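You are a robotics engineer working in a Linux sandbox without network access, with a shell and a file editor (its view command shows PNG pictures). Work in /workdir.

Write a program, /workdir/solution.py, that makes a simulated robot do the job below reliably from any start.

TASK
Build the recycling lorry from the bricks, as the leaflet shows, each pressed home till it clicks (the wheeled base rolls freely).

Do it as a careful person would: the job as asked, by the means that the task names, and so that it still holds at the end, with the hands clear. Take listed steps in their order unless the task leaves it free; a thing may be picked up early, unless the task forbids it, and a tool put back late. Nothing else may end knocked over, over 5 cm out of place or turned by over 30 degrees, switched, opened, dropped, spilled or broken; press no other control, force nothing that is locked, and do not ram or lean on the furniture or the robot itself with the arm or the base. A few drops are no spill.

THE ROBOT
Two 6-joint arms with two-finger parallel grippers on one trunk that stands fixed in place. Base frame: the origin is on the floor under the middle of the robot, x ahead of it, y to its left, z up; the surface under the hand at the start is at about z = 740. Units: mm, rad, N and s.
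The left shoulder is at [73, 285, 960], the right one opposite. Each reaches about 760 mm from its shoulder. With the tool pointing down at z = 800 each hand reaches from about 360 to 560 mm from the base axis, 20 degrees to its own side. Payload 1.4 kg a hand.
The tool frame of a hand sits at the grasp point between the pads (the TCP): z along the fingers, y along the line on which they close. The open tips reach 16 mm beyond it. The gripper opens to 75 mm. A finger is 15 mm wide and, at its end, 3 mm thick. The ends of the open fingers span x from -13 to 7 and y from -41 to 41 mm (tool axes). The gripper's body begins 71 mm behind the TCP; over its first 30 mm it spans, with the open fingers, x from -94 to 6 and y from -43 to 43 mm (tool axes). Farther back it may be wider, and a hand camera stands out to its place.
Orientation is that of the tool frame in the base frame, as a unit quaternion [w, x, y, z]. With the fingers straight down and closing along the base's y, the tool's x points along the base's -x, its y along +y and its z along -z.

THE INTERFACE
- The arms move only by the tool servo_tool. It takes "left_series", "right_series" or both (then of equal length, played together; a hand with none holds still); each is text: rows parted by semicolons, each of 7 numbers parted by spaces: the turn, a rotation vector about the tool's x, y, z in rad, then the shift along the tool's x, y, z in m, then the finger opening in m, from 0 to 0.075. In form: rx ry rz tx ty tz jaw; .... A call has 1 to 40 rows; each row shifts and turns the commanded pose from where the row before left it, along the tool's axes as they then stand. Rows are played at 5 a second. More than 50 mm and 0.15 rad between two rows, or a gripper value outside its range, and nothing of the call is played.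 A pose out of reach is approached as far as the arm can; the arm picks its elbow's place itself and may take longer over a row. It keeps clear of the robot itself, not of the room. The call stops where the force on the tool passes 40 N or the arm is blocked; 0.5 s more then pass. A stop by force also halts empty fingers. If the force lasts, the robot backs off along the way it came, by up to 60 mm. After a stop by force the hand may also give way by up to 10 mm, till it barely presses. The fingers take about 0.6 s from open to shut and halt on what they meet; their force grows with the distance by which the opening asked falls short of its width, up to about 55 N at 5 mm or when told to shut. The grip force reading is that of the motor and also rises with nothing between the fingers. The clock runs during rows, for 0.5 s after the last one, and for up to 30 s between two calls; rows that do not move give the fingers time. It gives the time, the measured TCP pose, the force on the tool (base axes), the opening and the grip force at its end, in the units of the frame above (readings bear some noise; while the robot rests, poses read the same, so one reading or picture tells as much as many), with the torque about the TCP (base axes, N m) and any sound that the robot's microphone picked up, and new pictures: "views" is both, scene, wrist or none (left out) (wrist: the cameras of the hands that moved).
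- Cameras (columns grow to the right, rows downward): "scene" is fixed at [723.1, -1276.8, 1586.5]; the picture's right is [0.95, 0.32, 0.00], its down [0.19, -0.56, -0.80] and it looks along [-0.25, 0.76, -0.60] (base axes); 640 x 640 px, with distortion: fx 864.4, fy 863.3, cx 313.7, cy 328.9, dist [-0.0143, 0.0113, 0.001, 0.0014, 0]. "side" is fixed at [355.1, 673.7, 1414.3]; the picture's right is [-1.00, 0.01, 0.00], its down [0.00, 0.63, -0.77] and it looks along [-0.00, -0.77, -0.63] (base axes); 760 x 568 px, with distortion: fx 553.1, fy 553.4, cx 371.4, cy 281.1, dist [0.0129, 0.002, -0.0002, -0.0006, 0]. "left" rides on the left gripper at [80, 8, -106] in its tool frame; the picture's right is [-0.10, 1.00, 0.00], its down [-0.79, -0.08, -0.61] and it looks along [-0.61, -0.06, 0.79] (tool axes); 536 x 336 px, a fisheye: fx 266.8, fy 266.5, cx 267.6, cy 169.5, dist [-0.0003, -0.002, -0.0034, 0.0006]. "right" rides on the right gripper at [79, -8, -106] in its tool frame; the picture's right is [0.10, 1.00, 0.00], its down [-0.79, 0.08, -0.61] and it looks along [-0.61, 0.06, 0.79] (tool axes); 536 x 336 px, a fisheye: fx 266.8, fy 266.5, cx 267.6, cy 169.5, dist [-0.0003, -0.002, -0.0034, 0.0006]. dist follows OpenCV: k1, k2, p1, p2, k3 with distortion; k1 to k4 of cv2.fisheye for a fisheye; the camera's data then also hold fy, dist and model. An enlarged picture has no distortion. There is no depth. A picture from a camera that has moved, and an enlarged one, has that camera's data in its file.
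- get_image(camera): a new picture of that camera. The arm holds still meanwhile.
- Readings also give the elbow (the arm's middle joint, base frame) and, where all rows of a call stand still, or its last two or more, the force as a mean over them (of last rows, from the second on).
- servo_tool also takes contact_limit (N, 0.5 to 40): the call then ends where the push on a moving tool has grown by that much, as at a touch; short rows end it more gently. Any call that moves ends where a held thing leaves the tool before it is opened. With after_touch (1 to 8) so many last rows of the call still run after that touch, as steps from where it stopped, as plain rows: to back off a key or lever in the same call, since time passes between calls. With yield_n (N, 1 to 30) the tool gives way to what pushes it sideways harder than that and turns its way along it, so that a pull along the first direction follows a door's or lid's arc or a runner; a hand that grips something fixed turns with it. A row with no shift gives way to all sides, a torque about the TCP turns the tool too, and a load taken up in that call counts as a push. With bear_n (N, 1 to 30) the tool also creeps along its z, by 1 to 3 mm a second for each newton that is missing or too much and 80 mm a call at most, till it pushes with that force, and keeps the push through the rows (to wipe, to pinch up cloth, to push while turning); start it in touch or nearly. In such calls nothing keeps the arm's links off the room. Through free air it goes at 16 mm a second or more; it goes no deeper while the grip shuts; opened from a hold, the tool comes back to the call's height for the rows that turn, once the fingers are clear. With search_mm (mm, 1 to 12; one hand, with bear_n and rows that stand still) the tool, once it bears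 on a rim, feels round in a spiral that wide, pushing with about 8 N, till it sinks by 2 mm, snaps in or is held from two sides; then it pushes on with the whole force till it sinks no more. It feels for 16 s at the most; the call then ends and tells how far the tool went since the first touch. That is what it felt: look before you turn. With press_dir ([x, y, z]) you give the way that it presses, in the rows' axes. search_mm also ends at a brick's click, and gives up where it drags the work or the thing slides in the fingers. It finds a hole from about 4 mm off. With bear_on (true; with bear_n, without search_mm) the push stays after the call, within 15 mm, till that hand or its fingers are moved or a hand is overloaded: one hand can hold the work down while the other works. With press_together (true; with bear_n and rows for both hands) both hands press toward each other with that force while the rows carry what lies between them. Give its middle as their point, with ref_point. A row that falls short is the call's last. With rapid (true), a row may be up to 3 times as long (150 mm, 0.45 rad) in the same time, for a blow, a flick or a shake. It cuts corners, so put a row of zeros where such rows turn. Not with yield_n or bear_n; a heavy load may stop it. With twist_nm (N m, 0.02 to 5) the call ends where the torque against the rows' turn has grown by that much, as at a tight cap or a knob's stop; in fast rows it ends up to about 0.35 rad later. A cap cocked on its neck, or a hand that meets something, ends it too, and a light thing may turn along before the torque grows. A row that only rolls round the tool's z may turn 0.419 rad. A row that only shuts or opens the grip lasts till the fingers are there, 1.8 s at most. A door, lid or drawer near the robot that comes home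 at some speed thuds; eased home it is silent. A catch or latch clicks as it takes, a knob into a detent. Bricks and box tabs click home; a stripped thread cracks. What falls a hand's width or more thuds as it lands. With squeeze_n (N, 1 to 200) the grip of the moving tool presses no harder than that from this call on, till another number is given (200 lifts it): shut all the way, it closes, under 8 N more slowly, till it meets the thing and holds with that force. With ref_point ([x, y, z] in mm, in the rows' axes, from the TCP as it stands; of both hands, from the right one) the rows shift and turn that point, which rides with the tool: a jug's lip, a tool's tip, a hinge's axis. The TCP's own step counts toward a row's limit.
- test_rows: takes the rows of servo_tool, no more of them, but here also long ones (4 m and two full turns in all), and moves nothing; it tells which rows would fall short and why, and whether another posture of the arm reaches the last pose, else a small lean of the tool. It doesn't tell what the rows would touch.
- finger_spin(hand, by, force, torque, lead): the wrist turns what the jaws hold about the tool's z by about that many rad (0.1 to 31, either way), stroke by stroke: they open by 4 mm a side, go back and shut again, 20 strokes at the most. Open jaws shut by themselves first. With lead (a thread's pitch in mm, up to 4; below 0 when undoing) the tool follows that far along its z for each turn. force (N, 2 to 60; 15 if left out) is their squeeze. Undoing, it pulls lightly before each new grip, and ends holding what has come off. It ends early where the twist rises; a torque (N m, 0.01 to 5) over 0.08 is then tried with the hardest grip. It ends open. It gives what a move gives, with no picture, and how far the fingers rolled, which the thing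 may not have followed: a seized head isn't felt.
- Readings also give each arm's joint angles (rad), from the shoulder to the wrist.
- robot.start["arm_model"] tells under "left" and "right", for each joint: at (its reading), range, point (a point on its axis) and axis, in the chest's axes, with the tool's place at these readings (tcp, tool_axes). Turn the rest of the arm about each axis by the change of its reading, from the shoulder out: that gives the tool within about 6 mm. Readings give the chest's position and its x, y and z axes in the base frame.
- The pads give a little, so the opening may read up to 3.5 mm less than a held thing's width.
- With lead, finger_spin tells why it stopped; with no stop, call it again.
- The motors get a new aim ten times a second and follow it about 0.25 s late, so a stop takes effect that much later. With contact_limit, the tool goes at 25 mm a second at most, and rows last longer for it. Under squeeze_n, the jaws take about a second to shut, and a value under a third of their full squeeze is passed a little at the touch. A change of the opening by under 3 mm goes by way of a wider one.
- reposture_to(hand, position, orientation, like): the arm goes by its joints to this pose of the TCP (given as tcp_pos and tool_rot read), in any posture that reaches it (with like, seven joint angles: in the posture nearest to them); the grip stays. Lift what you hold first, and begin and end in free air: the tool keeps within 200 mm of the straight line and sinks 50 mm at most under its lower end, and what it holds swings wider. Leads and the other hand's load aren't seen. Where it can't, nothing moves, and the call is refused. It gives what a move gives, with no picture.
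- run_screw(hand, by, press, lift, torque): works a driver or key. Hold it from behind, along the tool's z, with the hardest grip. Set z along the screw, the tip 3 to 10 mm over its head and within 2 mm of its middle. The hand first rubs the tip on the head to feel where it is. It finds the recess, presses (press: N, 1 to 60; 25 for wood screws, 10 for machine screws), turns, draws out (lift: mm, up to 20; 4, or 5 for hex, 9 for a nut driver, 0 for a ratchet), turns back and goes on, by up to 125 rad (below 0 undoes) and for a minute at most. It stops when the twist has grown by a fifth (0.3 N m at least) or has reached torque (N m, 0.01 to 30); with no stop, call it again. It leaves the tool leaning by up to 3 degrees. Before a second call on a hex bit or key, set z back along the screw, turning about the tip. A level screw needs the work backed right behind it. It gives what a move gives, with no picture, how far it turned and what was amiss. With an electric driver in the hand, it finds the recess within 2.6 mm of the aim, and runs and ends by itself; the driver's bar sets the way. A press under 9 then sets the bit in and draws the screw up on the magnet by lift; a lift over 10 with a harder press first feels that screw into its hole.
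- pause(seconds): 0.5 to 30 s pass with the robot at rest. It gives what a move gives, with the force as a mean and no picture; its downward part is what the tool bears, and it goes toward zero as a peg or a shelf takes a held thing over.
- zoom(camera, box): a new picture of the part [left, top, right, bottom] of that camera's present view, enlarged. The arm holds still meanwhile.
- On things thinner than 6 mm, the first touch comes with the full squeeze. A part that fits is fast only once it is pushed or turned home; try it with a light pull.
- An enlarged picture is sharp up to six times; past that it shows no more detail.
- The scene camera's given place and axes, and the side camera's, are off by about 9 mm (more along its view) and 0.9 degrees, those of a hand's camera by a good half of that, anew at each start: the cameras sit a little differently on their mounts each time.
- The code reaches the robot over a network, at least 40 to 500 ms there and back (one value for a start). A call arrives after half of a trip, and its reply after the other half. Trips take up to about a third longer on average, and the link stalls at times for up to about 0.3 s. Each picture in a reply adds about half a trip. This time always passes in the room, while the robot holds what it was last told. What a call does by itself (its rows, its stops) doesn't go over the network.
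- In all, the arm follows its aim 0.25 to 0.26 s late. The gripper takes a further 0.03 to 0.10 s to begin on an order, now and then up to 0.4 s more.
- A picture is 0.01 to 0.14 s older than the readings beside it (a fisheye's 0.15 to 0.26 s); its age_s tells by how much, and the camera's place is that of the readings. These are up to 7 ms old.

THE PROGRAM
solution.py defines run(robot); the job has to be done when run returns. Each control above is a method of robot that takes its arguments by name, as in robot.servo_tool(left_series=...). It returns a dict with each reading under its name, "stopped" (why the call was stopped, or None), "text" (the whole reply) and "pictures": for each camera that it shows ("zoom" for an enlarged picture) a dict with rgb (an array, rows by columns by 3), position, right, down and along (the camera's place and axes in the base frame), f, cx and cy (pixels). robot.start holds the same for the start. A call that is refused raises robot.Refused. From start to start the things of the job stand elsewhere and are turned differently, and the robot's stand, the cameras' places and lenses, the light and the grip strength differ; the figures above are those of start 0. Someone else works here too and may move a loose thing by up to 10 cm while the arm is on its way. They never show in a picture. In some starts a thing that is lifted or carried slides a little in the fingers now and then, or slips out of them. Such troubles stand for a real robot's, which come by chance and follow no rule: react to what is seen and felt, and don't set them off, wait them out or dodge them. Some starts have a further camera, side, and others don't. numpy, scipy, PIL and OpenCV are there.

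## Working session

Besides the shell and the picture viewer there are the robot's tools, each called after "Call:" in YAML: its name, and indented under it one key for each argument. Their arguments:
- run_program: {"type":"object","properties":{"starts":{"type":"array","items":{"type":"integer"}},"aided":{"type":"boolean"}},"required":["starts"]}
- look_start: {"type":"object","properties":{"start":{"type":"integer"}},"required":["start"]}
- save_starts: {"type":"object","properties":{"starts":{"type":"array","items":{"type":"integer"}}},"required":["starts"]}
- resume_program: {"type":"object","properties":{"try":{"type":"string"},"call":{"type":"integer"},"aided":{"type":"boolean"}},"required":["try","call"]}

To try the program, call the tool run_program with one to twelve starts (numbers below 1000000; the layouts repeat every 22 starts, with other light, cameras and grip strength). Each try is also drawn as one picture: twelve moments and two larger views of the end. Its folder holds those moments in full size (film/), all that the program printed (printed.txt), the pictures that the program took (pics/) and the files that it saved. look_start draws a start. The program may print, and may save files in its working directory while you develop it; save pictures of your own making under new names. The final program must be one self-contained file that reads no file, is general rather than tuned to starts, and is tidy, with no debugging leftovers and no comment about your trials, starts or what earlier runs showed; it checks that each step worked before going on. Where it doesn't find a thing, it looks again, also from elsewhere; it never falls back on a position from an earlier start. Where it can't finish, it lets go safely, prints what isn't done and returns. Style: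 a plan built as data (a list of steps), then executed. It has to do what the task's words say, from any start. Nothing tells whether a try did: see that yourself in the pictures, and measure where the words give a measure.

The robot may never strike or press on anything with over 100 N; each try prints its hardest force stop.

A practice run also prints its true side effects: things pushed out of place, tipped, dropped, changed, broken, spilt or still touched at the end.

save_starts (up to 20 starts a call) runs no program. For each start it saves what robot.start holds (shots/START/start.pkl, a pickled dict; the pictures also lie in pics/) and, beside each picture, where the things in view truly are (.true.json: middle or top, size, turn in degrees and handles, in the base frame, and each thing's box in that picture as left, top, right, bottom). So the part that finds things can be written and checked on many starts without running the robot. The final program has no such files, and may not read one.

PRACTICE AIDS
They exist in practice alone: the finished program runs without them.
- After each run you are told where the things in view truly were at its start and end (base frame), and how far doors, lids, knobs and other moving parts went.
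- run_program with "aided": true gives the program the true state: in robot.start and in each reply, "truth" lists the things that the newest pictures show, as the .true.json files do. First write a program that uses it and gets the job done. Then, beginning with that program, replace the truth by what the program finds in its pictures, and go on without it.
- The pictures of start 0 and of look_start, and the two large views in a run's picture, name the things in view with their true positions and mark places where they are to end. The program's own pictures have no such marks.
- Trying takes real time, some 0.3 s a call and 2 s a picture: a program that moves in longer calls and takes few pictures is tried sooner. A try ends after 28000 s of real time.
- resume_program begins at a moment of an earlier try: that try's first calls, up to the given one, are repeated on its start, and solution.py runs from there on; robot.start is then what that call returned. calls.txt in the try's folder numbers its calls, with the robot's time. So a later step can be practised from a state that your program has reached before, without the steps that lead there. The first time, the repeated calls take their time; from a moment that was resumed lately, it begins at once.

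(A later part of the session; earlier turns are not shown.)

```bash
cd /workdir; cat src/i_plan.py src/j_survey.py
```

```text
# ------------------------------------------------------------------ choosing grips, spots and ways

def awkwardness(world, arm, tools, opening, without=(), limit=10.0):
    """For each pose of the tool a cost: for joints near their ends and for things near the hand."""
    angles, room = arm.solve(tools)
    clearance = arm.clearance(angles)
    cost = (np.maximum(0.3 - room, 0) / 0.15) ** 2 + (np.maximum(16 - clearance, 0) / 7) ** 2
    cost[(room < 0.04) | (clearance < -2) | (cost > limit)] = np.inf
    possible, hand = np.flatnonzero(np.isfinite(cost)), hand_points(opening)
    for batch in np.array_split(possible, len(possible) // 200 + 1):
        points = carried(tools[batch], hand)
        gap = world.gap(points, without)
        sunk = world.sunk(points - np.outer(8 * (hand[:, 2] < -45), Z)).max(axis=1)
        cost[batch] += (np.maximum(5 - gap, 0) / 2.5) ** 2 + np.maximum(sunk - 0.8, 0) ** 2
    return cost


def grip(size, quarter=0, lean=12 * DEG, roll=0.0, along=0.0):
    """The tool's pose for holding a box of this size, and the width that lies between the fingers."""
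    width, height = size[1 - quarter % 2], size[2]
    tip = 0.0 if height < 10 else min(5.0, height - 13) if height < 30 else height - 13
    tip = max(tip - 0.5 * width * abs(np.sin(roll)), (0.5 * width + 8) * abs(np.sin(roll)))
    along += 0.7 * (lean - 16 * DEG) * min(height - tip, 14)
    tool = hand_pose([along, 0, tip + 3.7 * abs(np.sin(lean))], 0, lean, roll)
    return flat(0, 0, 0, quarter * np.pi / 2) @ tool, width


class Grip:
    """One way to take hold of a thing; `tool` is in the thing's own frame."""

    def __init__(self, arm, tool, width, opening, cost):
        self.arm, self.tool, self.width, self.opening, self.cost = arm, tool, width, opening, cost


def same_spots(tool, other):
    """Whether two poses of the tool put the fingertips down at much the same spots."""
    return abs(tool[:3, 1] @ other[:3, 1]) > 0.9 and length(apply(tool, TIP) - apply(other, TIP)) < 6


def grips(world, arm, thing, building):
    """The ways in which an arm can take a thing, the best first; fewer will do for building."""
    frame, size = thing.resting()
    if building:
        choices = itertools.product((0, 2), (12, 4, 20, 26), (0,), (0,))
    elif thing.shape == 'base':
        choices = itertools.product((0, 2), (0, 12, 25, 35, 45), (0, -8, 8, -16, 16, -24, 24), (0, -45, 45))
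    else:
        choices = itertools.product(range(4), (-24, -12, 0, 12, 24, 35, 45), (0, -10, 10, -20, 20), (0, -7, 7))
    tools, widths, costs = [], [], []
    for quarter, lean, roll, along in choices:
        tool, width = grip(size, quarter, lean * DEG, roll * DEG, along)
        if abs(along) < size[quarter % 2] / 2 - 6 and (size[2] > 10 or abs(roll) < 15):
            tools.append(tool)
            widths.append(width)
            failures = sum(same_spots(frame @ tool, thing.frame @ old) for old in thing.tried)
            costs.append(((lean - 12) / (12 if building else 35)) ** 2 + abs(roll) / 6
                         + 0.5 * (along != 0) + 2 * failures)
    tools, widths, found = frame @ np.array(tools), np.array(widths), []
    for width, (slack, price) in itertools.product(set(widths), ((16, 0.0), (9, 0.5))):
        chosen = np.flatnonzero(widths == width)
        total = awkwardness(world, arm, tools[chosen], width + slack, [thing]) + np.take(costs, chosen) + price
        found += [Grip(arm, inverse(thing.frame) @ tools[k], width, width + slack, cost)
                  for k, cost in zip(chosen, total) if cost < 25]
    return sorted(found, key=lambda found: found.cost)


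def varied(options):
    """The grips without those that are much like a better one."""
    kept = []
    for option in options:
        if all(np.trace(option.tool[:3, :3].T @ other.tool[:3, :3]) < 1 + 2 * np.cos(11 * DEG)
               or length(option.tool[:3, 3] - other.tool[:3, 3]) > 12 for other in kept):
            kept.append(option)
    return kept[:50]


def spots(world, shape, without, spacing, yaws):
    """Level poses on the mat, and the room that a thing of this shape has about it at each."""
    half = np.array([96, TRACK / 2] if shape == 'base' else [20, 20])
    outline = np.array([(x, y, 5) for x in np.linspace(-half[0], half[0], 3 + int(half[0]) // 12)
                        for y in (-half[1], 0, half[1])])
    frames = np.array([flat(x, y, BOARD, yaw) for x in np.arange(world.near, world.far, spacing)
                       for y in np.arange(-600, 200, spacing) if np.hypot(x - 60, abs(y) - 300) < 600
                       for yaw in yaws])
    frames = frames[world.on_mat(carried(frames, outline)).min(axis=1) > 8]
    batches = np.array_split(frames, len(frames) // 1000 + 1)
    return frames, np.concatenate([world.gap(carried(batch, outline), without) for batch in batches])


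def berth_box(frame):
    return (*frame[:2, 3], yaw_of(frame), SIZES['base'][0] / 2, TRACK / 2, BOARD)


def stages(world, builder, thing, berth):
    """Poses at which a part may be put down for the builder to take, with their costs, the best first."""
    frames, room = spots(world, thing.shape, [thing], 18, [0.0])
    room = np.minimum(room, side_gap(frames[:, :3, 3], berth_box(berth)) - 35)
    reach = length(frames[:, :2, 3] - builder.chain.foot[:2])
    keep = (room > 12) & (reach < 570)
    turns = np.array([flat(0, 0, 0, yaw) for yaw in np.arange(12) * np.pi / 6])
    frames = (frames[keep, None] @ turns).reshape(-1, 4, 4)
    room, reach = np.repeat(room[keep], 12), np.repeat(reach[keep], 12)
    direct = np.min([awkwardness(world, builder, frames @ grip(SIZES[thing.shape], quarter)[0], 64, [thing], 3)
                     for quarter in (0, 2)], axis=0)
    cost = np.minimum(direct, 4 + np.maximum(reach - 450, 0) / 40) + ((40 - room) / 20) ** 2
    order = np.argsort(cost)
    return frames[order], cost[order]


def berths(world, builder):
    """Poses at which the lorry may be built, with their costs, the best first."""
    base = world.base
    spares = [t for t in world.things if t.colour in SPARE_COLOURS]
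    frames, room = spots(world, 'base', [base], 15, np.arange(-6, 7) * 8 * DEG + np.pi / 2)
    if tilt_of(base.frame) < 1.5 * DEG and world.on_mat(base.corners).min() > 12:
        here = flat(*base.frame[:2, 3], BOARD, yaw_of(base.frame))
        frames, room = np.r_[[here], frames], np.r_[40, room]
        room[0] = 40 + 1e-3
    spoke = frames[:, :2, 3] - builder.chain.foot[:2]
    skew = np.arcsin(np.clip((unit(spoke) * frames[:, :2, 0]).sum(axis=1), -1, 1))
    cost = (((length(spoke) - 365) / 50) ** 2 + (skew / 0.3) ** 2 + (spoke[:, 1] / 200) ** 2
            + (np.maximum(40 - room, 0) / 25) ** 2 + 2.0 * (room < 15) - 1.5 * (room > 40))
    for spare in spares:
        local = abs((spare.middle - frames[:, :3, 3])[:, None] @ frames[:, :3, :2])[:, 0]
        cost[(local < [96 + 45, TRACK / 2 + 45]).all(axis=1)] = np.inf
    order = np.argsort(cost)[:300]
    frames, cost = frames[order], cost[order]
    tools = np.array([flat(x, 0, z) @ grip(SIZES['brick'], quarter)[0]
                      for x in (-80, 80) for z in (32, 140) for quarter in (0, 2)])
    room = builder.solve((frames[:, None] @ tools).reshape(-1, 4, 4))[1].reshape(len(frames), -1)
    cost = cost + (np.maximum(0.25 - room, 0) ** 2).mean(axis=1) / 0.1 ** 2
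    order = np.argsort(cost)
    return frames[order], cost[order]


def releases(world, arm, thing, held, opening, targets, costs):
    """The best way to put a held thing down at one of the targets: cost, tool and target.

    It may be let go with a slant, from which it settles; one that lies on its head goes on its side."""
    size, corners = SIZES[thing.shape], CORNERS * SIZES[thing.shape]
    stance = np.eye(4)
    if held[2, 2] > 0.6:
        stance = pose(Z * size[0] / 2, turn(Y * np.pi / 2 * np.sign(held[2, 0]))) @ pose(-Z * size[2] / 2)
    closing, best = (stance @ inverse(held))[:3, 1], (np.inf, None, None)
    for slant in (0,) if thing.shape == 'base' else (0, -9, 9, -18, 18):
        frame = pose(axes=turn(closing * slant * DEG)) @ stance
        tips = apply(frame @ inverse(held), hand_points(arm.opening)[:8])
        frame = shifted(frame, -Z * min(apply(frame, corners)[:, 2].min(), tips[:, 2].min()))
        tools = targets @ frame @ inverse(held)
        room = arm.solve(tools)[1]
        total = costs + (slant / 12) ** 2 + (np.maximum(0.3 - room, 0) / 0.15) ** 2
        chosen = np.argsort(np.where(room > 0.04, total, np.inf))[:40]
        total = costs[chosen] + (slant / 12) ** 2 + awkwardness(world, arm, tools[chosen], opening, [thing])
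        if len(chosen) and total.min() < best[0]:
            k = chosen[total.argmin()]
            best = (total.min(), tools[k], targets[k] @ stance)
    return best


def way(world, arm, goal, load=None, without=()):
    """Joint aims from the arm's aim to a goal, passing over all things and short of the leaflet."""
    points = hand_points(max(arm.opening, 60)) if load is None else np.r_[hand_points(60), load]
    tools = np.array(arm.swing(arm.aimed, goal))
    if length(goal[:2, 3] - arm.aimed[:2, 3]) < 15 and len(tools) < 3:
        return list(arm.solve(tools[1:])[0])
    lift = world.lift(carried(tools, points), without)
    lift = np.array([(lift - 5 * np.maximum(abs(np.arange(len(lift)) - k) - 1, 0)).max() for k in range(len(lift))])
    tools[:, 2, 3] += lift
    tools[1:-1, 0, 3] -= np.maximum(world.beyond(carried(tools, points)).max(axis=1) + 10, 0)[1:-1]
    aims = list(arm.solve(tools)[0])
    return aims[:1] * (2 * (lift[0] > 3)) + aims[1:] + aims[-1:] * int(lift[-1] > 3) + [arm.solve(goal)[0]]


# ------------------------------------------------------------------ looking over the table

CELLS = np.array([(x, y, BOARD + 11) for x in range(190, 720, 20) for y in range(-720, 440, 20)], float)


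class Scout:
    """Finds the things with the hand cameras."""

    def __init__(self, world):
        self.world = world
        self.working = None
        self.vantages = []  # arm, tool and the cells that it shows
        self.visited = []  # the places of the tool from which it has looked
        self.base_hint = None

    def park(self, arm):
        goal = hand_pose([290, 330, 965], 0.2) if arm.side == 'left' else hand_pose([240, -480, 965], -0.7)
        arm.play(way(self.world, arm, goal))

    def engage(self, arm):
        """Gives the room over the table to this arm."""
        if self.working is not arm:
            for other in self.world.arms:
                if other is not arm:
                    self.park(other)
            self.working = arm

    def prepare(self, arm):
        """Finds how the camera sits on the hand, and lists the poses to look from."""
        self.engage(arm)
        views = []
        for x, y in ((310, 290), (400, 220), (320, 130), (410, 310), (380, 150), (350, 330)):
            arm.play(way(self.world, arm, hand_pose([x, y if arm.sign > 0 else -y - 120, 925])), WIDE)
            views.append(arm.look_at_tips())
            if len(views) > 2 and arm.fit_tips(views):
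                break
        note('sight', arm.side, len(views), arm.sight)  #DBG
        places = itertools.product(range(240, 620, 45), range(-100, 380, 60) if arm.sign > 0 else range(-660, 120, 60),
                                   (890, 960), (-45, -15, 15, 45), (0, 18))
        tools = np.array([hand_pose([x, y, z], yaw * DEG, lean * DEG) for x, y, z, yaw, lean in places])
        tools = tools[(arm.solve(tools)[1] > 0.15) & (abs(apply(inverse(pose(arm.chain.foot)), tools[:, :3, 3])[:, 1]) < 400)]
        for tool in tools:
            camera = tool @ arm.eye
            seen = apply(inverse(camera), CELLS)
            steep = unit(camera[:3, 3] - CELLS)[:, 2]
            shown = (arm.sees(seen) > 32) & (unit(seen)[:, 2] > 0.62) & (steep > 0.6) & (length(seen) < 450)
            if camera[0, 3] > 150:
                self.vantages.append((arm, tool, (shown * np.minimum(steep / 0.8, 1) ** 2).astype(np.float16)))
        return True

    def visit(self, weights, only=None):
        """Goes to the pose that shows most of the weighted cells; gives its arm and what it shows."""
        worth = np.array([shown @ weights * (1.0 if arm is self.working else 0.6) * (only in (None, arm))
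                          for arm, _, shown in self.vantages])
        for place in self.visited[-3:]:
            worth *= [1 - 0.3 * (abs(tool[:3, 3] - place).max() < 50) for _, tool, _ in self.vantages]
        for k in np.argsort(-worth)[:400]:
            arm, tool, shown = self.vantages[k]
            if worth[k] > 0 and self.world.gap(apply(tool, hand_points(WIDE))) > 22 and arm.allows([arm.solve(tool)[0]]):
                self.engage(arm)
                arm.play(way(self.world, arm, tool), WIDE)
                self.visited.append(tool[:3, 3])
                return arm, shown.astype(float)
        raise Trouble('no place is left to look from')

    def study(self, arm, stances=STANCES, enough=3, grounds=(BOARD,)):
        """Looks closely at whatever in the camera's picture may be a thing not yet seen so often."""
        world, overview = self.world, Overview(arm)
        world.overviews = world.overviews[-29:] + [overview]
        hints = [(*hint, ground) for ground in grounds for hint in overview.hints(arm.tool[:3, 3], 400, ground)]
        hints.sort(key=lambda hint: -hint[0])
        base = [hint for hint in hints if hint[1] == 'base' and hint[0] > 0.22][:1]
        budget, eye, fresh = 18, arm.camera[:3, 3], []
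        for strength, kind, place, yaw, ground in base + [hint for hint in hints if hint[1] == 'part' and hint[0] > 0.36]:
            ray = eye + np.outer(np.linspace(0.6, 1.05, 30), place - eye)
            known = [t for t in world.things if sum(seen[0] is arm for seen in t.sightings) >= enough + 2 * t.doubtful
                     or (t.shape == 'base' and kind == 'part')] if ground == BOARD else []
            if (budget == 0 or place[0] > world.far + 60 or arm.sees(apply(inverse(arm.camera), place)) < 14
                    or any(box_gap(ray, box).min() < 3 for thing in known + fresh for box in thing.boxes())):
                continue
            budget -= 1
            view = arm.look(place, 125 if kind == 'base' else 48)
            shapes = ['base'] if kind == 'base' else shapes_for(view, place)
            weight, score, shape, seen = identify(view, place, yaw, {shape: stances[shape] for shape in shapes}, ground)
            if shape is None:
                continue
            if kind == 'base':
                self.base_hint = place
                seen, score = best_slot(view, Thing(shape, seen), seen)
            thing, costs = Thing(shape, arm.camera @ seen), colour_costs(view, shape, seen)
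            thing.misfits += np.log1p(costs).sum(axis=0)
            faces = costs[:2 if score > 0.78 else 1, thing.misfits.argmin()]
            shown = np.mean(arm.sees(apply(seen, CORNERS * SIZES[shape])) > 0)
            if kind == 'base':
                good = shown == 1 and score > 0.5
            else:
                good = shown >= 0.75 and score > 0.69 and (faces < 7).any()
            if score > 0.6: note('  study', round(float(strength), 2), shape, thing.colour, round(score, 2), round(weight), shown, good, fmt(thing.frame), costs[:, thing.misfits.argmin()])  #DBG
            if good:
                world.add(view, shape, seen, max(weight, 10.0), thing.misfits)
                fresh.append(thing)
        world.calibrate((8, 4, 2, 1) if len(world.overviews) < 20 else (1,))

    def explore(self, wanted, done, looks, only=None, **options):
        """Looks from one place after another over the wanted cells, till done() says that it will do."""
        shown = np.zeros(len(CELLS))
        for _ in range(looks):
            weights = wanted() * 0.25 ** shown
            arm, cells = self.visit(weights, only)
            note('look from', arm.side, fmt(arm.tool))  #DBG
            self.study(arm, **options)
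            shown += cells
            if done(shown):
                return True
        return False

    def table(self):
        """The weights of the cells in which things may lie."""
        world = self.world
        weights = 1.0 * ((CELLS[:, 0] > world.near - 75) & (CELLS[:, 0] < world.far + 10))
        weights *= np.where((CELLS[:, 1] > -690) & (CELLS[:, 1] < 390), 1, 0.2)
        if world.base is None and self.base_hint is not None:
            weights += 8 * (length(CELLS - self.base_hint) < 110)
        return weights

    def survey(self, needs):
        """Finds all things; needs tells how many of each colour and shape there must be."""
        world = self.world

        def lacking():
            found = [(thing.colour, thing.shape) for thing in world.likely()]
            return [kind for kind in set(needs) if found.count(kind) < needs.count(kind)]

        def done(shown):
            world.find_mat()
            unseen = self.table() @ (shown < 0.3) / self.table().sum()
            note('  lacking', lacking(), 'unseen', round(unseen, 2), 'mat', np.array(world.mat or 0))  #DBG
            spares = {thing.colour for thing in world.likely()} >= set(SPARE_COLOURS)
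            return world.mat is not None and not lacking() and unseen < (0.1 if spares else 0.01)

        def about(things):
            return sum(1.0 * (length(CELLS - thing.middle) < 30) for thing in things) + 0.02 * self.table()

        def doubtful():
            return [thing for thing in world.likely() if thing.doubtful]

        self.explore(self.table, done, 34)
        for arm in world.arms:
            looks = sum(overview.arm is arm for overview in world.overviews)
            self.explore(lambda: about(world.likely()), lambda shown: False, 4 - looks, arm)
        if doubtful():
            self.explore(lambda: about(doubtful()), lambda shown: not doubtful(), 4)
        missing, world.things = lacking(), world.likely()
        world.calibrate((2, 1, 1))
        world.find_mat()
        if missing or world.mat is None:
            raise Trouble('not found: ' + (', '.join(' '.join(kind) for kind in missing) or 'the board'))
        return True

    def seek(self, thing):
        """Finds a thing again that has been moved or dropped: near by, on top of others, or anywhere."""
        world, place = self.world, thing.middle
        world.moved(thing, thing.frame)
        old = [t for t in world.things if t is not thing]
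        stances = {**STANCES, thing.shape: ANY_WAY} if thing.shape != 'base' else STANCES

        def found(shown=None):
            fresh = [t for t in world.things if t not in old and str(t) == str(thing)
                     and t.corners[:, 2].min() > TABLE - 7 and t.middle[0] < world.far + 25
                     and all(box_gap(t.middle, box) > 0 for other in old for box in other.boxes())]
            return max(fresh, key=lambda t: t.weight - length(t.middle - place), default=None)

        def nearby():
            return self.table() * np.exp(-0.5 * (length(CELLS - place) / 90) ** 2)

        world.things = list(old)
        try:
            for wanted, looks, heights in ((nearby, 4, (0,)), (nearby, 3, (20, 36, 56, 76)), (self.table, 16, (0,))):
                if self.explore(wanted, found, looks, stances=stances, enough=0, grounds=BOARD + np.array(heights)):
                    break
            twin = found()
        finally:
            world.things = old + [thing]
        if twin is None:
            raise Trouble(f'{thing} is nowhere to be seen')
        thing.frame, thing.sightings, thing.lost = twin.frame, twin.sightings, False
```

```bash
cd /workdir; cat src/k_handle.py src/l_seat.py
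```

```text
# ------------------------------------------------------------------ taking things up and putting them down

def screen_by(view, things):
    """Marks the things as hiding what lies behind them in a view."""
    camera = inverse(view.arm.camera_of(view))
    view.screens += [(thing.body.moved(camera @ thing.frame), 1.0) for thing in things]


def turned_about(vector, thing):
    """A turn about a thing's middle, in its own frame."""
    middle = pose(Z * SIZES[thing.shape][2] / 2)
    return middle @ pose(axes=turn(vector)) @ inverse(middle)


def find_held(view, thing, held):
    """A held thing's pose in the camera's frame; it may have slid or swung between the fingers."""
    eye, best = view.arm.eye, (None, 0.0)
    enough = 0.42 if thing.colour == 'black' else 0.58
    for angles, search, handicap in (((0,), 4, 0.0), ((0, -7, 7), 8, 0.04), (range(-42, 43, 6), 18, 0.1)):
        guesses = [inverse(eye) @ pose(TIP, turn(Y * angle * DEG)) @ pose(-TIP) @ held for angle in angles]
        seen, score = view.find(thing.body, guesses, search, 1.2 + 0.8 * (search > 4), tries=1 + search // 4)
        change = difference(held, eye @ seen)
        if score > enough and length(change[:3]) < 2 and length(change[3:]) < 3 * DEG:
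            return seen, score
        if abs((eye @ seen)[1, 3] - held[1, 3]) < 6:
            best = max(best, (seen, score - handicap), key=lambda fit: fit[1])
        if best[1] > 0.62:
            break
    if best[1] < 0.42:
        show(view, [(thing.body, seen)], f'not held {score:.2f}')  #DBG
        raise Trouble(f'{thing} is not in the hand as it should be')
    return best


class Handler:
    """Takes, carries and puts down things with either hand."""

    def __init__(self, world, scout):
        self.world, self.scout = world, scout
        self.taken = None  # the thing last taken, its pose in the tool's frame and the tool's pose then

    def sight(self, arm, thing, search):
        """Looks at a thing afresh, within so many mm of where it should be and then farther."""
        for search in (search, 30, 110) if thing.load else (search, 30):
            view = arm.look(thing.middle, max(SIZES[thing.shape]) * 0.6 + search + 6)
            screen_by(view, [t for t in self.world.things if t is not thing and length(t.middle - thing.middle) < 130])
            guess = inverse(arm.camera) @ thing.frame
            step = (2.5 if thing.shape == 'base' else 5) * DEG
            turns = np.arange(-(search // 10), search // 10 + 1) * step * (1 + (search > 30))
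            guesses = [guess @ turned_about(thing.frame[2, :3] * angle, thing) for angle in turns]
            if thing.shape != 'base':
                seen, score = view.find(thing.body, guesses, search, tries=3)
                score *= (colour_costs(view, thing.shape, seen)[:, thing.misfits.argmin()] < 20).any()
            else:
                guess = guess if search < 30 else view.find(thing.body, guesses, search)[0]
                seen, score = best_slot(view, thing, view.track(thing.body, guess, (7.5, 8, 3, 3 * DEG))[0], 25)
            show(view, [(thing.body, seen)], f'sight {score:.2f}'); note('  sight', search, round(score, 2), sd(difference(thing.frame, arm.camera @ seen)))  #DBG
            if score > (0.62 if 6 < search < 30 else 0.5):
                break
        else:
            thing.lost = True
            raise Trouble(f'{thing} is not where it was')
        change = difference(thing.frame, arm.camera @ seen)
        first = not any(sighting[0] is arm for sighting in thing.sightings[-1:])
        if length(change[:3]) > (25 if first else 7) or length(change[3:]) > (0.12 if first else 0.07):
            self.world.moved(thing, arm.camera @ seen)
        thing.sighted(view, seen)
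        if len(thing.sightings) > 1 and length(change[:3]) > 5:
            self.world.calibrate((6, 3, 1))
        thing.frame, thing.lost = arm.camera @ seen, False
        return change

    def rise(self, arm, height):
        heights = [*np.arange(3, min(height, 22), 5), (height + 20) / 2, height, height]
        swings = 1.0 * (np.array(heights) < 21)
        arm.play(arm.swaying([shifted(arm.aimed, Z * z) for z in heights], swings))

    def take(self, thing, grip):
        """Takes a thing up; gives its pose in the tool's frame."""
        arm, drop = grip.arm, 45.0
        self.scout.engage(arm)
        hover = shifted(thing.frame @ grip.tool, Z * drop)
        arm.play(way(self.world, arm, hover), grip.opening)
        for _ in range(4):
            if arm.trims < 2:
                arm.play(arm.easing(hover))
                arm.trim()
        change = self.sight(arm, thing, 14)
        if length(change[:3]) > 16 or length(change[3:]) > 0.15:
            raise Trouble('the grip has to be planned anew')
        thing.tried.append(grip.tool)
        thin = thing.resting()[1][2] < 10
        offset, opening = Z * 0.6 * thin, grip.opening
        for _ in range(4):
            arm.play(arm.easing(shifted(thing.frame @ grip.tool, -offset), drop), opening)
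            self.sight(arm, thing, 5)
            miss = apply(arm.tool, TIP) - apply(thing.frame @ grip.tool, TIP)
            note('  at grip', miss, 'force', arm.force)  #DBG
            if length(miss[:2]) < 2.2 and -2 < miss[2] < (1.0 if thin else 2.0):
                break
            if thin and miss[2] > 1.5 and length(miss[:2]) < 3:
                opening = grip.width + 6
            offset, drop = np.clip(offset + 0.6 * miss, -3, 3), 0.0
        if length(miss[:2]) > 4.5 or miss[2] > (min(2.5 + 8 * tilt_of(thing.frame), 4.2) if thin else 6.0):
            raise Trouble('the fingers did not get down beside the part')
        held = inverse(arm.tool) @ thing.frame
        self.taken = (thing, held, arm.tool)
        arm.play([arm.aim], 0)
        if not grip.width - 5 < arm.opening < grip.width + 5:
            raise Trouble('the fingers did not close on the part')
        self.rise(arm, 22)
        view = arm.look(middle_of(thing.shape, arm.tool @ held), max(SIZES[thing.shape]) * 0.6 + 14)
        seen, score = find_held(view, thing, held)
        show(view, [(thing.body, seen)], f'held {score:.2f}'); note('  held', round(score, 2), sd(difference(held, arm.eye @ seen)), 'opening', arm.opening)  #DBG
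        return arm.eye @ seen

    def put(self, arm, thing, held, targets, costs):
        """Puts a held thing down at the best of the targets."""
        opening = arm.opening + 11
        costs = costs.copy()
        for _ in range(6):
            cost, tool, target = releases(self.world, arm, thing, held, opening, targets, costs)
            if tool is None:
                raise Trouble('there is no place to put the part down')
            if arm.allows([arm.solve(shifted(tool, Z * 35))[0], arm.solve(tool)[0]]):
                break
            costs[length(targets[:, :3, 3] - target[:3, 3]) < 30] += 10
        note('  put', round(cost, 1), fmt(target))  #DBG
        self.set_down(arm, thing, held, tool, target)

    def set_down(self, arm, thing, held, tool, target):
        """Carries a held thing till the tool has this pose, and lets go of it."""
        arm.play(way(self.world, arm, shifted(tool, Z * 35), apply(held, CORNERS * SIZES[thing.shape]), [thing]))
        arm.play(arm.easing(shifted(tool, -Z * 1.0), 35))
        self.world.moved(thing, target)
        arm.play([arm.aim], arm.opening + 11)
        self.rise(arm, 45)

    def free(self, arm):
        """Puts what the shut hand holds back where it was taken, or notes that it has fallen out."""
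        thing, held, tool = self.taken
        arm.play([arm.aim] * 4)
        if arm.opening > 8:
            self.rise(arm, 22)
            self.set_down(arm, thing, held, tool, tool @ held)
        else:
            self.world.moved(thing, flat(*(arm.tool @ held)[:2, 3], BOARD, yaw_of(arm.tool @ held)))
            thing.lost = True
            self.rise(arm, 40)
            arm.play([arm.aim], WIDE)

    def shift(self, thing, targets, costs, limit=np.inf):
        """Moves a thing to the best of the targets, if there is a way that costs less than the limit."""
        options = [option for arm in self.world.arms for option in varied(grips(self.world, arm, thing, False))]
        if not thing.upright:
            options = [g for g in options if abs(g.tool[2, 1]) < 0.3 and (g.tool[2, 2] < -0.3 or thing.frame[2, 2] < -0.6)]
        options.sort(key=lambda option: option.cost)
        plans = []
        while options or plans:
            while options and options[0].cost < min([limit] + [plan[0] - 0.5 for plan in plans]):
                option = options.pop(0)
                cost = releases(self.world, option.arm, thing, inverse(option.tool), option.width + 10, targets, costs)[0]
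                plans.append((option.cost + cost + np.random.uniform(0, 0.5), option))
            plans.sort(key=lambda plan: plan[0])
            if not plans or plans[0][0] >= limit:
                break
            cost, option = plans.pop(0)
            if self.reaches(thing, option):
                note(' shift with', option.arm.side, round(option.cost, 1), round(cost, 1), 'width', option.width, option.opening, 'tool z', option.tool[:3, 2])  #DBG
                self.put(option.arm, thing, self.take(thing, option), targets, costs)
                return True
            note('  unreached', option.arm.side, round(cost, 1), fmt(thing.frame @ option.tool))  #DBG
        return False

    def reaches(self, thing, grip):
        self.scout.engage(grip.arm)
        tool = thing.frame @ grip.tool
        return grip.arm.allows(grip.arm.solve(np.array([shifted(tool, Z * 45), tool]))[0])


# ------------------------------------------------------------------ pressing a part home

RESTING = 4.55  # how far above its seat a part stands while it rests on the studs
STRAIN = 0.168  # rad by which a joint may be strained in pressing
PRESSES = ((35, 0), (35, 12), (35, 16), (35, 20), (35, 24))  # force (N) and rocking (mm) of each try
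BAR_PRESSES = ((14, 0), (18, 0), (22, 8), (26, 10), (30, 12))  # beyond the axle more would tip the lorry


def presses_for(part):
    return BAR_PRESSES if part.shape == 'bar' else PRESSES


def pressing(arm, lorry, part, seat, force, rocking):
    """Joint aims that press a gripped part down once and ease off; rocking moves the push about."""
    narrow = part.shape == 'bar'
    spot = apply(lorry, seat[:3, 3] - 4 * X * narrow)
    onward = np.sign(lorry[:3, 0] @ (spot - arm.camera[:3, 3]))
    force = min(force, STRAIN / abs(arm.pushing(arm.angles, -Z, spot) - arm.angles).max())
    pushes = [(share * force, 0, 0) for share in (0.3, 0.55, 0.85, 1)]
    for x, y in ((1, 0), (0, 1.3), (-0.8, 0), (0, -1.3), (1, 0)) * bool(rocking):
        pushes += [(force, rocking * x * (0.25 if narrow else 1), rocking * y)] * 2
    pushes += [(share * force, 0, 0) for share in (1, 1, 0.6, 0.33)] + [(5, -5, 0), (3, -5, 0)]
    return [arm.pushing(arm.angles, -Z * push, spot + lorry[:3, :2] @ [onward * (5 + x), y])
            for push, x, y in pushes]


def neighbour_side(base, seat):
    """+1 or -1 if a part stands right before or behind a seat on its level, else 0."""
    for other in base.load:
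        gap = other.seat[:3, 3] - seat[:3, 3]
        if abs(gap[0]) < 33 and gap[2] < 1 < gap[2] + SIZES[other.shape][2]:
            return np.sign(gap[0])
    return 0


class Seating:
    """Sets a held part on its studs and presses it home, watching both in one picture.

    The drift is by how much parts land off their aim; it is learned from each miss."""

    def __init__(self, world, arm, thing, held, seat, drift):
        self.world, self.arm, self.thing, self.base = world, arm, thing, world.base
        self.held, self.seat, self.drift = held, seat, drift
        self.aside = -X * neighbour_side(self.base, seat)
        self.tall = self.aside.any() and SIZES[thing.shape][2] > 10
        self.lorry = self.base.frame  # as last seen; the base's own frame stays level
        self.clicks, self.stops = arm.link.clicks, 0
        self.engaged = False  # whether the studs may hold the part, so that it must not be lifted

    @property
    def home(self):
        return self.arm.link.clicks > self.clicks

    @property
    def spot(self):
        return apply(self.base.frame, self.seat[:3, 3])

    @property
    def miss(self):
        """From the seat to the part, along the lorry's axes."""
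        part = self.arm.tool @ self.held @ pose(axes=self.seat[:3, :3].T)
        return difference(self.lorry @ pose(self.seat[:3, 3]), part)

    def tool_at(self, aside, height):
        spot = self.base.frame @ pose(self.seat[:3, 3] + self.aside * aside + Z * height)
        return nudged(spot, -self.drift) @ pose(axes=self.seat[:3, :3]) @ inverse(self.held)

    def play(self, aims):
        """Moves; a stop is no matter so long as the part stays in the hand."""
        try:
            self.arm.play(aims)
        except Trouble:
            self.stops += 1
            note('    stop', self.stops)  #DBG
            self.arm.play([self.arm.pushing(self.arm.angles, -Z * 3, self.spot)] * 3)
            if self.stops > 5 or self.arm.opening < 8:
                raise

    def compare(self, guess, spans=(6, 3.6, 1.6, 1.6 * DEG), recount=False):
        """Sees the part and the lorry anew; unless studs are recounted, within half a stud."""
        arm, thing, base = self.arm, self.thing, self.base
        part, goal = middle_of(thing.shape, arm.tool @ self.held), middle_of(thing.shape, guess @ self.seat)
        view = arm.look((part + goal) / 2 + 8 * unit((arm.camera[:3, 3] - goal) * [1, 1, 0]),
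                        57 + length(part - goal) / 3)
        screen_by(view, [base])
        seen, score = find_held(view, thing, self.held)
        view.screens[-1] = (thing.body.moved(seen), 1.0)
        lorry, lorry_score = view.track(base.body, inverse(arm.camera) @ guess, spans)
        if recount:
            lorry, lorry_score = best_slot(view, base, lorry, 40)
        show(view, [(base.body, lorry)], f'cmp {score:.2f} {lorry_score:.2f}', (thing.body, seen))  #DBG
        keep(view, dict(shape=thing.shape, seen=seen, score=score, load=[(p.shape, p.seat, p.colour) for p in base.load], lorry=lorry, lorry_score=lorry_score, guess=inverse(arm.camera) @ guess, held=inverse(arm.eye) @ self.held, seat=self.seat, eye=arm.eye, spans=spans))  #DBG
        note('    cmp', round(score, 2), round(lorry_score, 2), 'held', sd(difference(self.held, arm.eye @ seen)), 'lorry', sd(difference(guess @ pose(self.seat[:3, 3]), arm.camera @ lorry @ pose(self.seat[:3, 3]))))  #DBG
        self.held = arm.eye @ seen
        if lorry_score < 0.42:
            base.lost = True
            raise Trouble('the lorry is not where it was')
        self.follow(arm.camera @ lorry)

    def follow(self, lorry):
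        self.lorry, level = lorry, self.base.frame
        self.base.frame = nudged(level, difference(level, lorry) * [1, 1, 0, 0, 0, 1])

    def check_hold(self):
        """The fingers must stand well up, have enough of the part and not reach below it."""
        tips = apply(inverse(self.held), hand_points(48)[:8])[:, 2].min()
        lean = -np.arcsin(self.held[0, 2])
        if not (-2.0 < tips < max(SIZES[self.thing.shape][2] - 7, 4) and -10 * DEG < lean < 36 * DEG):
            raise Trouble(f'{self.thing} has slid too far in the fingers')

    def approach(self):
        """Brings the part to just above its seat, a little off its neighbour."""
        arm, above = self.arm, 42 if self.tall else 30
        self.check_hold()
        load = apply(self.held, CORNERS * SIZES[self.thing.shape])
        arm.play(way(self.world, arm, self.tool_at(7, above), load, [self.thing]))
        self.compare(self.base.frame, (7, 7, 3, 3 * DEG), recount=True)
        self.base.frame = self.lorry
        self.check_hold()
        for drop in (above - 13, 0, 0, 0):
            arm.play(arm.easing(self.tool_at(7, 13), drop))
            arm.trim()
            if arm.trims > 2:
                break
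        self.compare(self.base.frame)
        self.base.frame = self.lorry

    def peck(self, lift):
        """Sets the part down lightly. Tells whether it may have found the studs, and what the miss teaches."""
        arm, aimed, fade = self.arm, self.base.frame, np.linspace(1, 0, 28)
        aims = [arm.solve(self.tool_at(3, 13))[0]] * 2 if lift else []
        aims += arm.swaying([self.tool_at((1 + 3 * self.tall) * share ** 2, 6.2 + 3.8 * share) for share in fade], 1.5 * fade)
        self.play(aims + [arm.pushing(arm.solve(self.tool_at(0, RESTING))[0], -Z * 5, self.spot)] * 2)
        self.compare(aimed @ pose(-1.5 * self.aside))
        miss, rolled = self.miss, difference(aimed, self.lorry)[0]
        ray = self.lorry[:3, :3].T @ (self.spot - arm.camera[:3, 3])
        lesson = miss + np.r_[ray * np.clip(RESTING - miss[2], -1, 1) / ray[2], 0, 0, 0]
        note('  peck', sd(miss), 'level', lesson[:2], 'rolled', round(rolled, 1), 'drift', sd(self.drift), 'F', arm.force)  #DBG
        off = min(length(miss[:2]), length(lesson[:2]))
        found = miss[2] < 5.6 and off < (1.5 if miss[2] < 4.0 else 1.0) or miss[2] < 2.5 and off < 4
        lesson[0] += rolled * (rolled * self.aside[0] < -1.5)
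        return found, np.clip(lesson, [-2, -2, 0, -0.02, -0.02, -0.02], [2, 2, 0, 0.02, 0.02, 0.02])

    def drive(self):
        """Presses till the click. Tells whether the part has gone onto the studs at all."""
        arm, self.engaged = self.arm, True
        for force, rocking in presses_for(self.thing):
            lorry = inverse(arm.tool) @ self.lorry @ pose(Z * max(self.miss[2], 0) / 2)
            self.play(pressing(arm, self.base.frame, self.thing, self.seat, force, rocking))
            self.follow(arm.tool @ lorry)
            if self.home:
                note('  pressed', force, rocking, self.home, sd(self.miss), 'F', arm.force)  #DBG
                return True
            self.compare(self.lorry, (3, 1.2, 2.4, 0))
            note('  pressed', force, rocking, self.home, sd(self.miss), 'F', arm.force)  #DBG
            if self.miss[2] > 3.0 and (rocking or length(self.miss[:2]) > 1.0):
                self.engaged = False
                break
        return self.engaged

    def finish(self):
        """Pecks at the seat till the part has gone onto its studs."""
        self.approach()
        for attempt in range(30):
            found, lesson = self.peck(attempt > 0)
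            if self.home or (found and self.drive()):
                return
            self.check_hold()
            self.drift += 0.35 * lesson
        raise Trouble(f'{self.thing} does not find its studs')
```

```bash
cd /workdir; cat src/m_build.py src/z_main.py; cat build.sh lg.sh p1.py; cat exp/dbg.py
```

```text
# ------------------------------------------------------------------ building

class Workshop:
    """The steps of the plan."""

    def __init__(self, robot):
        self.link = Link(robot)
        self.world = World([Arm(self.link, 'left'), Arm(self.link, 'right')])
        self.scout = Scout(self.world)
        self.hands = Handler(self.world, self.scout)
        self.arm = None  # the arm that builds
        self.berth = None  # the pose at which the lorry is built
        self.unheard = 0  # how many parts on the lorry have not been heard to click
        self.drift = {}  # for either heading of the hand: by how much a part lands off its aim

    def persist(self, thing, attempt, tries=12):
        """Repeats an attempt at a thing till it says that it is done, and gets over what goes wrong."""
        reason = 'no way was found'
        for _ in range(tries):
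            try:
                self.recover(thing)
                if attempt():
                    return
            except Trouble as trouble:
                reason = str(trouble)
                note(' TROUBLE', reason)  #DBG
        raise Trouble(reason)

    def recover(self, thing):
        """Frees the hand, and finds again what has gone astray."""
        arm, base = self.scout.working, self.world.base
        if arm is not None and arm.jaw == 0:
            self.hands.free(arm)
        if base is not None and base.lost:
            self.view_lorry() if base.load else self.scout.seek(base)
        if thing is not None and thing.lost:
            self.scout.seek(thing)

    def view_lorry(self):
        """Looks at the whole lorry from above."""
        base = self.world.base
        arm = self.scout.visit(1.0 * (side_gap(CELLS, base.boxes()[0]) < 20))[0]
        self.hands.sight(arm, base, 14)

    def survey(self, needs):
        """Finds every part and chooses the arm that builds."""
        for arm in self.world.arms:
            self.persist(None, lambda: self.scout.prepare(arm))
        self.persist(None, lambda: self.scout.survey(needs), 3)
        self.arm = min(self.world.arms, key=lambda arm: length(arm.chain.foot - self.world.base.middle))
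        for t in self.world.things: note('thing', t.colour, t.shape, len(t.sightings), round(t.weight), fmt(t.frame), np.diff(np.sort(t.misfits)[:2]).round(1))  #DBG

    def stage(self, thing, limit=np.inf):
        """Moves a part to where the building arm takes it more easily, clear of the berth."""
        return self.hands.shift(thing, *stages(self.world, self.arm, thing, self.berth), limit)

    def berth_base(self):
        """Brings the base to where the building arm reaches all of it well."""
        world, base = self.world, self.world.base
        self.persist(base, lambda: self.view_lorry() or True)
        self.berth = berths(world, self.arm)[0][0]
        note('berth', fmt(self.berth), 'base', fmt(base.frame))  #DBG
        self.persist(base, lambda: self.berthed(20, 0.12))

    def berthed(self, slack, skew):
        """Whether the lorry stands at its berth. If not, the berth is cleared and it is put there."""
        world, base = self.world, self.world.base
        miss = difference(self.berth, base.frame)
        if (abs(miss[0]) < slack and abs(miss[1]) < slack * 0.7 and abs(wrap(miss[5], np.pi)) < skew
                and tilt_of(base.frame) < (2 + 2 * bool(base.load)) * DEG):
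            return True
        for thing in [t for t in world.things if t is not base and t.colour not in SPARE_COLOURS]:
            if side_gap(thing.corners, berth_box(self.berth)).min() < 18:
                note('clear', thing)  #DBG
                self.persist(thing, lambda: self.stage(thing))
        self.hands.shift(base, np.array([self.berth, self.berth @ HALF_TURN]), np.zeros(2))
        self.view_lorry()
        return False

    def fit(self, colour, shape, place, height):
        """Fetches a part and presses it home; place is along the lorry from its middle."""
        world, base, seat = self.world, self.world.base, pose([place, 0, height])
        world.calibrate()
        thing = min((t for t in world.things if (t.colour, t.shape) == (colour, shape)),
                    key=lambda t: length(t.middle - base.middle))
        note('=====', colour, shape, place, height, fmt(thing.frame), 'cpu', round(time.process_time()), 'wall', round(time.time() - T0))  #DBG
        seats = [seat] if shape == 'slope' else [seat, seat @ HALF_TURN]

        def attempt():
            if thing.seat is None:
                self.bring(thing, seats)
            if thing.seat is not None and thing not in base.load:
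                self.verify(thing)
            return thing in base.load

        self.persist(thing, attempt, 16)
        self.secure()

    def bring(self, thing, seats):
        """Takes a part to one of its seats, or else makes that easier for the next attempt."""
        if not self.berthed(60, 0.3):
            return
        options = grips(self.world, self.arm, thing, True) if thing.upright else []
        askew = SIZES[thing.shape][2] < 10 and abs(thing.frame[2, 1]) > 0.07
        for option in options:
            option.cost += min(self.seat_cost(option.tool, seat) for seat in seats) + 6 * askew
        options.sort(key=lambda option: option.cost)
        option = next((option for option in options[:3] if self.hands.reaches(thing, option)), None)
        cost = np.inf if option is None else option.cost
        note(' direct', round(cost, 1))  #DBG
        if (cost > 3.5 and self.stage(thing, cost - 2)) or option is None:
            return
        held = self.hands.take(thing, option)
        self.press_home(thing, held, min(seats, key=lambda seat: self.seat_cost(inverse(held), seat)))

    def seat_cost(self, tool, seat):
        """The cost of a grip at a seat; the camera had better not look over the part beside it."""
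        room = self.arm.solve(self.world.base.frame @ seat @ tool)[1]
        facing = -(seat @ tool)[0, 0] * neighbour_side(self.world.base, seat)
        return (max(0.25 - room, 0) / 0.08) ** 2 + 0.6 * (facing < 0)

    def press_home(self, thing, held, seat):
        """Seats the held part, lets go of it and looks at the lorry."""
        arm, world, base = self.arm, self.world, self.world.base
        drift = self.drift.setdefault((seat @ inverse(held))[0, 0] > 0, np.zeros(6))
        note('  tips', apply(inverse(held), TIP), 'lean', round(np.arcsin(held[2, 0]) / DEG))  #DBG
        seating = Seating(world, arm, thing, held, seat, drift)
        try:
            seating.finish()
        except Trouble as trouble:
            note('  seating', trouble)  #DBG
            if not seating.engaged:
                raise
        thing.seat = seat
        world.moved(base, base.frame)
        world.moved(thing, base.frame @ seat)
        if seating.home:
            world.join(thing)
        arm.play([arm.aim], WIDE)
        self.hands.rise(arm, 80)
        self.hands.sight(arm, base, 6)
        note('  DONE home', seating.home, self.link.clicks, 'off berth', sd(difference(self.berth, base.frame)))  #DBG

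    def hover(self, part):
        """Brings the open hand over a part on the lorry; gives the pose at which it would grip it."""
        arm, base = self.arm, self.world.base
        tool = min((grip(SIZES[part.shape], quarter)[0] for quarter in (0, 2)),
                   key=lambda tool: self.seat_cost(tool, part.seat))
        self.scout.engage(arm)
        arm.play(way(self.world, arm, shifted(base.frame @ part.seat @ tool, Z * 45)), 64)
        self.hands.sight(arm, base, 14)
        return base.frame @ part.seat @ tool

    def verify(self, part):
        """A part that was let go without a click counts as fitted if it is seen on its studs."""
        self.hover(part)
        seat, part.seat = part.seat, None
        self.world.moved(part, self.world.base.frame @ seat)
        miss = self.hands.sight(self.arm, part, 5)
        note('  verify', sd(miss))  #DBG
        if length(miss[:2]) < 2.5 and miss[2] < 3.0:
            part.seat = seat
            self.world.join(part)

    def press_again(self, part):
        """Grips a part that is on its studs and presses it once more."""
        arm, base, clicks = self.arm, self.world.base, self.link.clicks
        arm.play(arm.easing(shifted(self.hover(part), Z * 1.5), 45))
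        try:
            arm.play([arm.aim], 20)
            for force, rocking in presses_for(part)[1:4]:
                if self.link.clicks <= clicks and arm.opening > 42:
                    arm.play(pressing(arm, base.frame, part, part.seat, force, rocking))
        finally:
            arm.play([arm.aim], WIDE)
        self.hands.rise(arm, 80)
        self.hands.sight(arm, base, 6)
        note('  pressed again', part, self.link.clicks)  #DBG
        return True

    def secure(self):
        """If a click is missing, or a part has popped loose, the topmost parts are pressed again."""
        base = self.world.base
        for part in sorted(base.tops(), key=lambda part: abs(part.seat - base.load[-1].seat)[0, 3]):
            if self.link.clicks + self.unheard < len(base.load):
                with contextlib.suppress(Trouble):
                    self.persist(base, lambda: self.press_again(part), 3)
        self.unheard = max(len(base.load) - self.link.clicks, 0)

    def inspect(self):
        """Every part must have clicked home and stayed so."""
        self.unheard = 0
        self.secure()
        if self.unheard:
            raise Trouble(f'{self.unheard} of the parts were not heard to click home')

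    def rest(self):
        """Lets go of what may be held, and takes both hands out of the way."""
        for arm in self.world.arms:
            with contextlib.suppress(Trouble):
                if arm.jaw == 0:
                    self.persist(None, lambda: True, 3)
            for _ in range(3):
                with contextlib.suppress(Trouble):
                    arm.play([arm.aim], WIDE)
                    self.scout.park(arm)
                    break


# ------------------------------------------------------------------ the plan

def slot(number):
    """The middle of one of the six places on the base, counted from its front."""
    return (2.5 - number) * 2 * PITCH


FIRST, SECOND, THIRD = BASE_DECK, BASE_DECK + BRICK, BASE_DECK + 2 * BRICK
BODY = list(enumerate(('green', 'red', 'yellow', 'blue'), 1))
PARTS = [*((colour, 'brick', slot(k), FIRST) for k, colour in BODY),
         ('white', 'brick', slot(0), FIRST), ('black', 'brick', slot(5), FIRST),
         *((colour, 'brick', slot(k), SECOND) for k, colour in BODY),
         ('light blue', 'brick', slot(0), SECOND), ('orange', 'slope', slot(5), SECOND),
         *(('grey', 'tile', slot(k), THIRD) for k, _ in BODY),
         ('white', 'plate', slot(0), THIRD), ('orange', 'bar', slot(0) + PITCH / 2, THIRD + PLATE)]
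PLAN = [('survey', [('dark grey', 'base')] + [part[:2] for part in PARTS]),
        ('berth_base',),
        *(('fit', *part) for part in PARTS),
        ('inspect',)]


@guarded  #DBG
def run(robot):
    workshop = Workshop(robot)
    steps = list(PLAN)
    try:
        while steps:
            name, *arguments = steps[0]
            getattr(workshop, name)(*arguments)
            steps.pop(0)
        print('The lorry is built.')
    except Trouble as trouble:
        print(f'Stopped: {trouble}.')
        print('Not done:', ', '.join(' '.join(word for word in step if isinstance(word, str)) for step in steps))
    finally:
        workshop.rest()
#!/bin/bash
# build.sh : debug build ; build.sh final : tidy build ; build.sh FILE : debug build with FILE in place of z_main
cd /workdir
if [ "$1" = final ]; then cat src/*.py | grep -v '#DBG' > solution.py
else cat src/a_*.py exp/dbg.py src/[b-y]_*.py ${1:-src/z_main.py} > solution.py; fi
python3 -m py_compile solution.py && wc -l solution.py
#!/bin/bash
# lg.sh RUN [from] [to] [grep -v pattern]: log lines between two picture numbers
awk -v a=${2:-0} -v b=${3:-9999} '{ if (match($0,/^\[[0-9]+\]/)) n=substr($0,2,RLENGTH-2)+0; if (n>=a && n<=b) print }' runs/$1/log.txt | grep -v "study\|thing \|lacking\|look from\|^  File\|^    \|${4:-zzzz}" | sed 's/  */ /g; s/\[ /[/g; s/ \]/]/g' | cut -c1-${W:-170}
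import re
def sub(f,a,b,n=1):
    s=open('src/'+f).read()
    assert s.count(a)>=1, (f,a)
    assert n==0 or s.count(a)==n, (f,a,s.count(a))
    open('src/'+f,'w').write(s.replace(a,b))
def between(f,start,end,new):
    s=open('src/'+f).read(); i=s.index(start); j=s.index(end,i) if end else len(s)
    open('src/'+f,'w').write(s[:i]+new+s[j:])
import pickle, time, os, builtins, traceback, sys
np.set_printoptions(precision=2, suppress=True, linewidth=200)
cv2.setNumThreads(1)
T0=time.time()
def fmt(T): return f'{T[:3,3].round(1)} yaw {yaw_of(T)/DEG:.1f} up {(T[:2,2]/DEG).round(1)}'
def sd(d): return f'{d[:3].round(2)} {(d[3:]/DEG).round(1)}'
_n=[0]; _felt=[]
def show(view,items,name,held=None):
    im=view.rgb[...,::-1].copy()
    for k,(body,T) in enumerate(items+([held] if held else [])):
        keep=view.screens
        if k==len(items): view.screens=keep[:-1]
        e,s=view.support(body,T); view.screens=keep
        if not len(e): continue
        for p,w in zip(view.trace(e,T)[0],s): cv2.circle(im,tuple(np.round(p*16).astype(int)),12,(0,255,0) if w>.4 else (255,0,255),-1,cv2.LINE_AA,4)
    _n[0]+=1; cv2.putText(im,f'{_n[0]} {name}',(4,530),0,.8,(0,255,255),2); os.makedirs('dbg',exist_ok=True); cv2.imwrite(f'dbg/{_n[0]:03d}.jpg',im)
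_log=open('log.txt','a',buffering=1) if 'start' in os.getcwd() else sys.stdout
def note(*a): builtins.print(f'[{_n[0]}]',*a,file=_log)
def notes(text): return [l for l in text.split('\n') if l and not re.match(r'(left_|right_|chest|clock|head pan|\w+ joints allow|stops so far)',l)]
def guarded(f):
    def run(robot):
        try: f(robot)
        except Exception as e: note(traceback.format_exc()); builtins.print('EXC',repr(e)[:100])
        import resource; note('end cpu',round(time.process_time()),'wall',round(time.time()-T0),'rss',resource.getrusage(0).ru_maxrss//1024)
    return run
def keep(view,d):
    os.makedirs('cmp',exist_ok=True)
    d.update(jpg=cv2.imencode('.png',view.rgb)[1],f=view.focal,c=view.centre+.5,opening=view.arm.opening)
    pickle.dump(d,open(f'cmp/{_n[0]:03d}.pkl','wb'))
```

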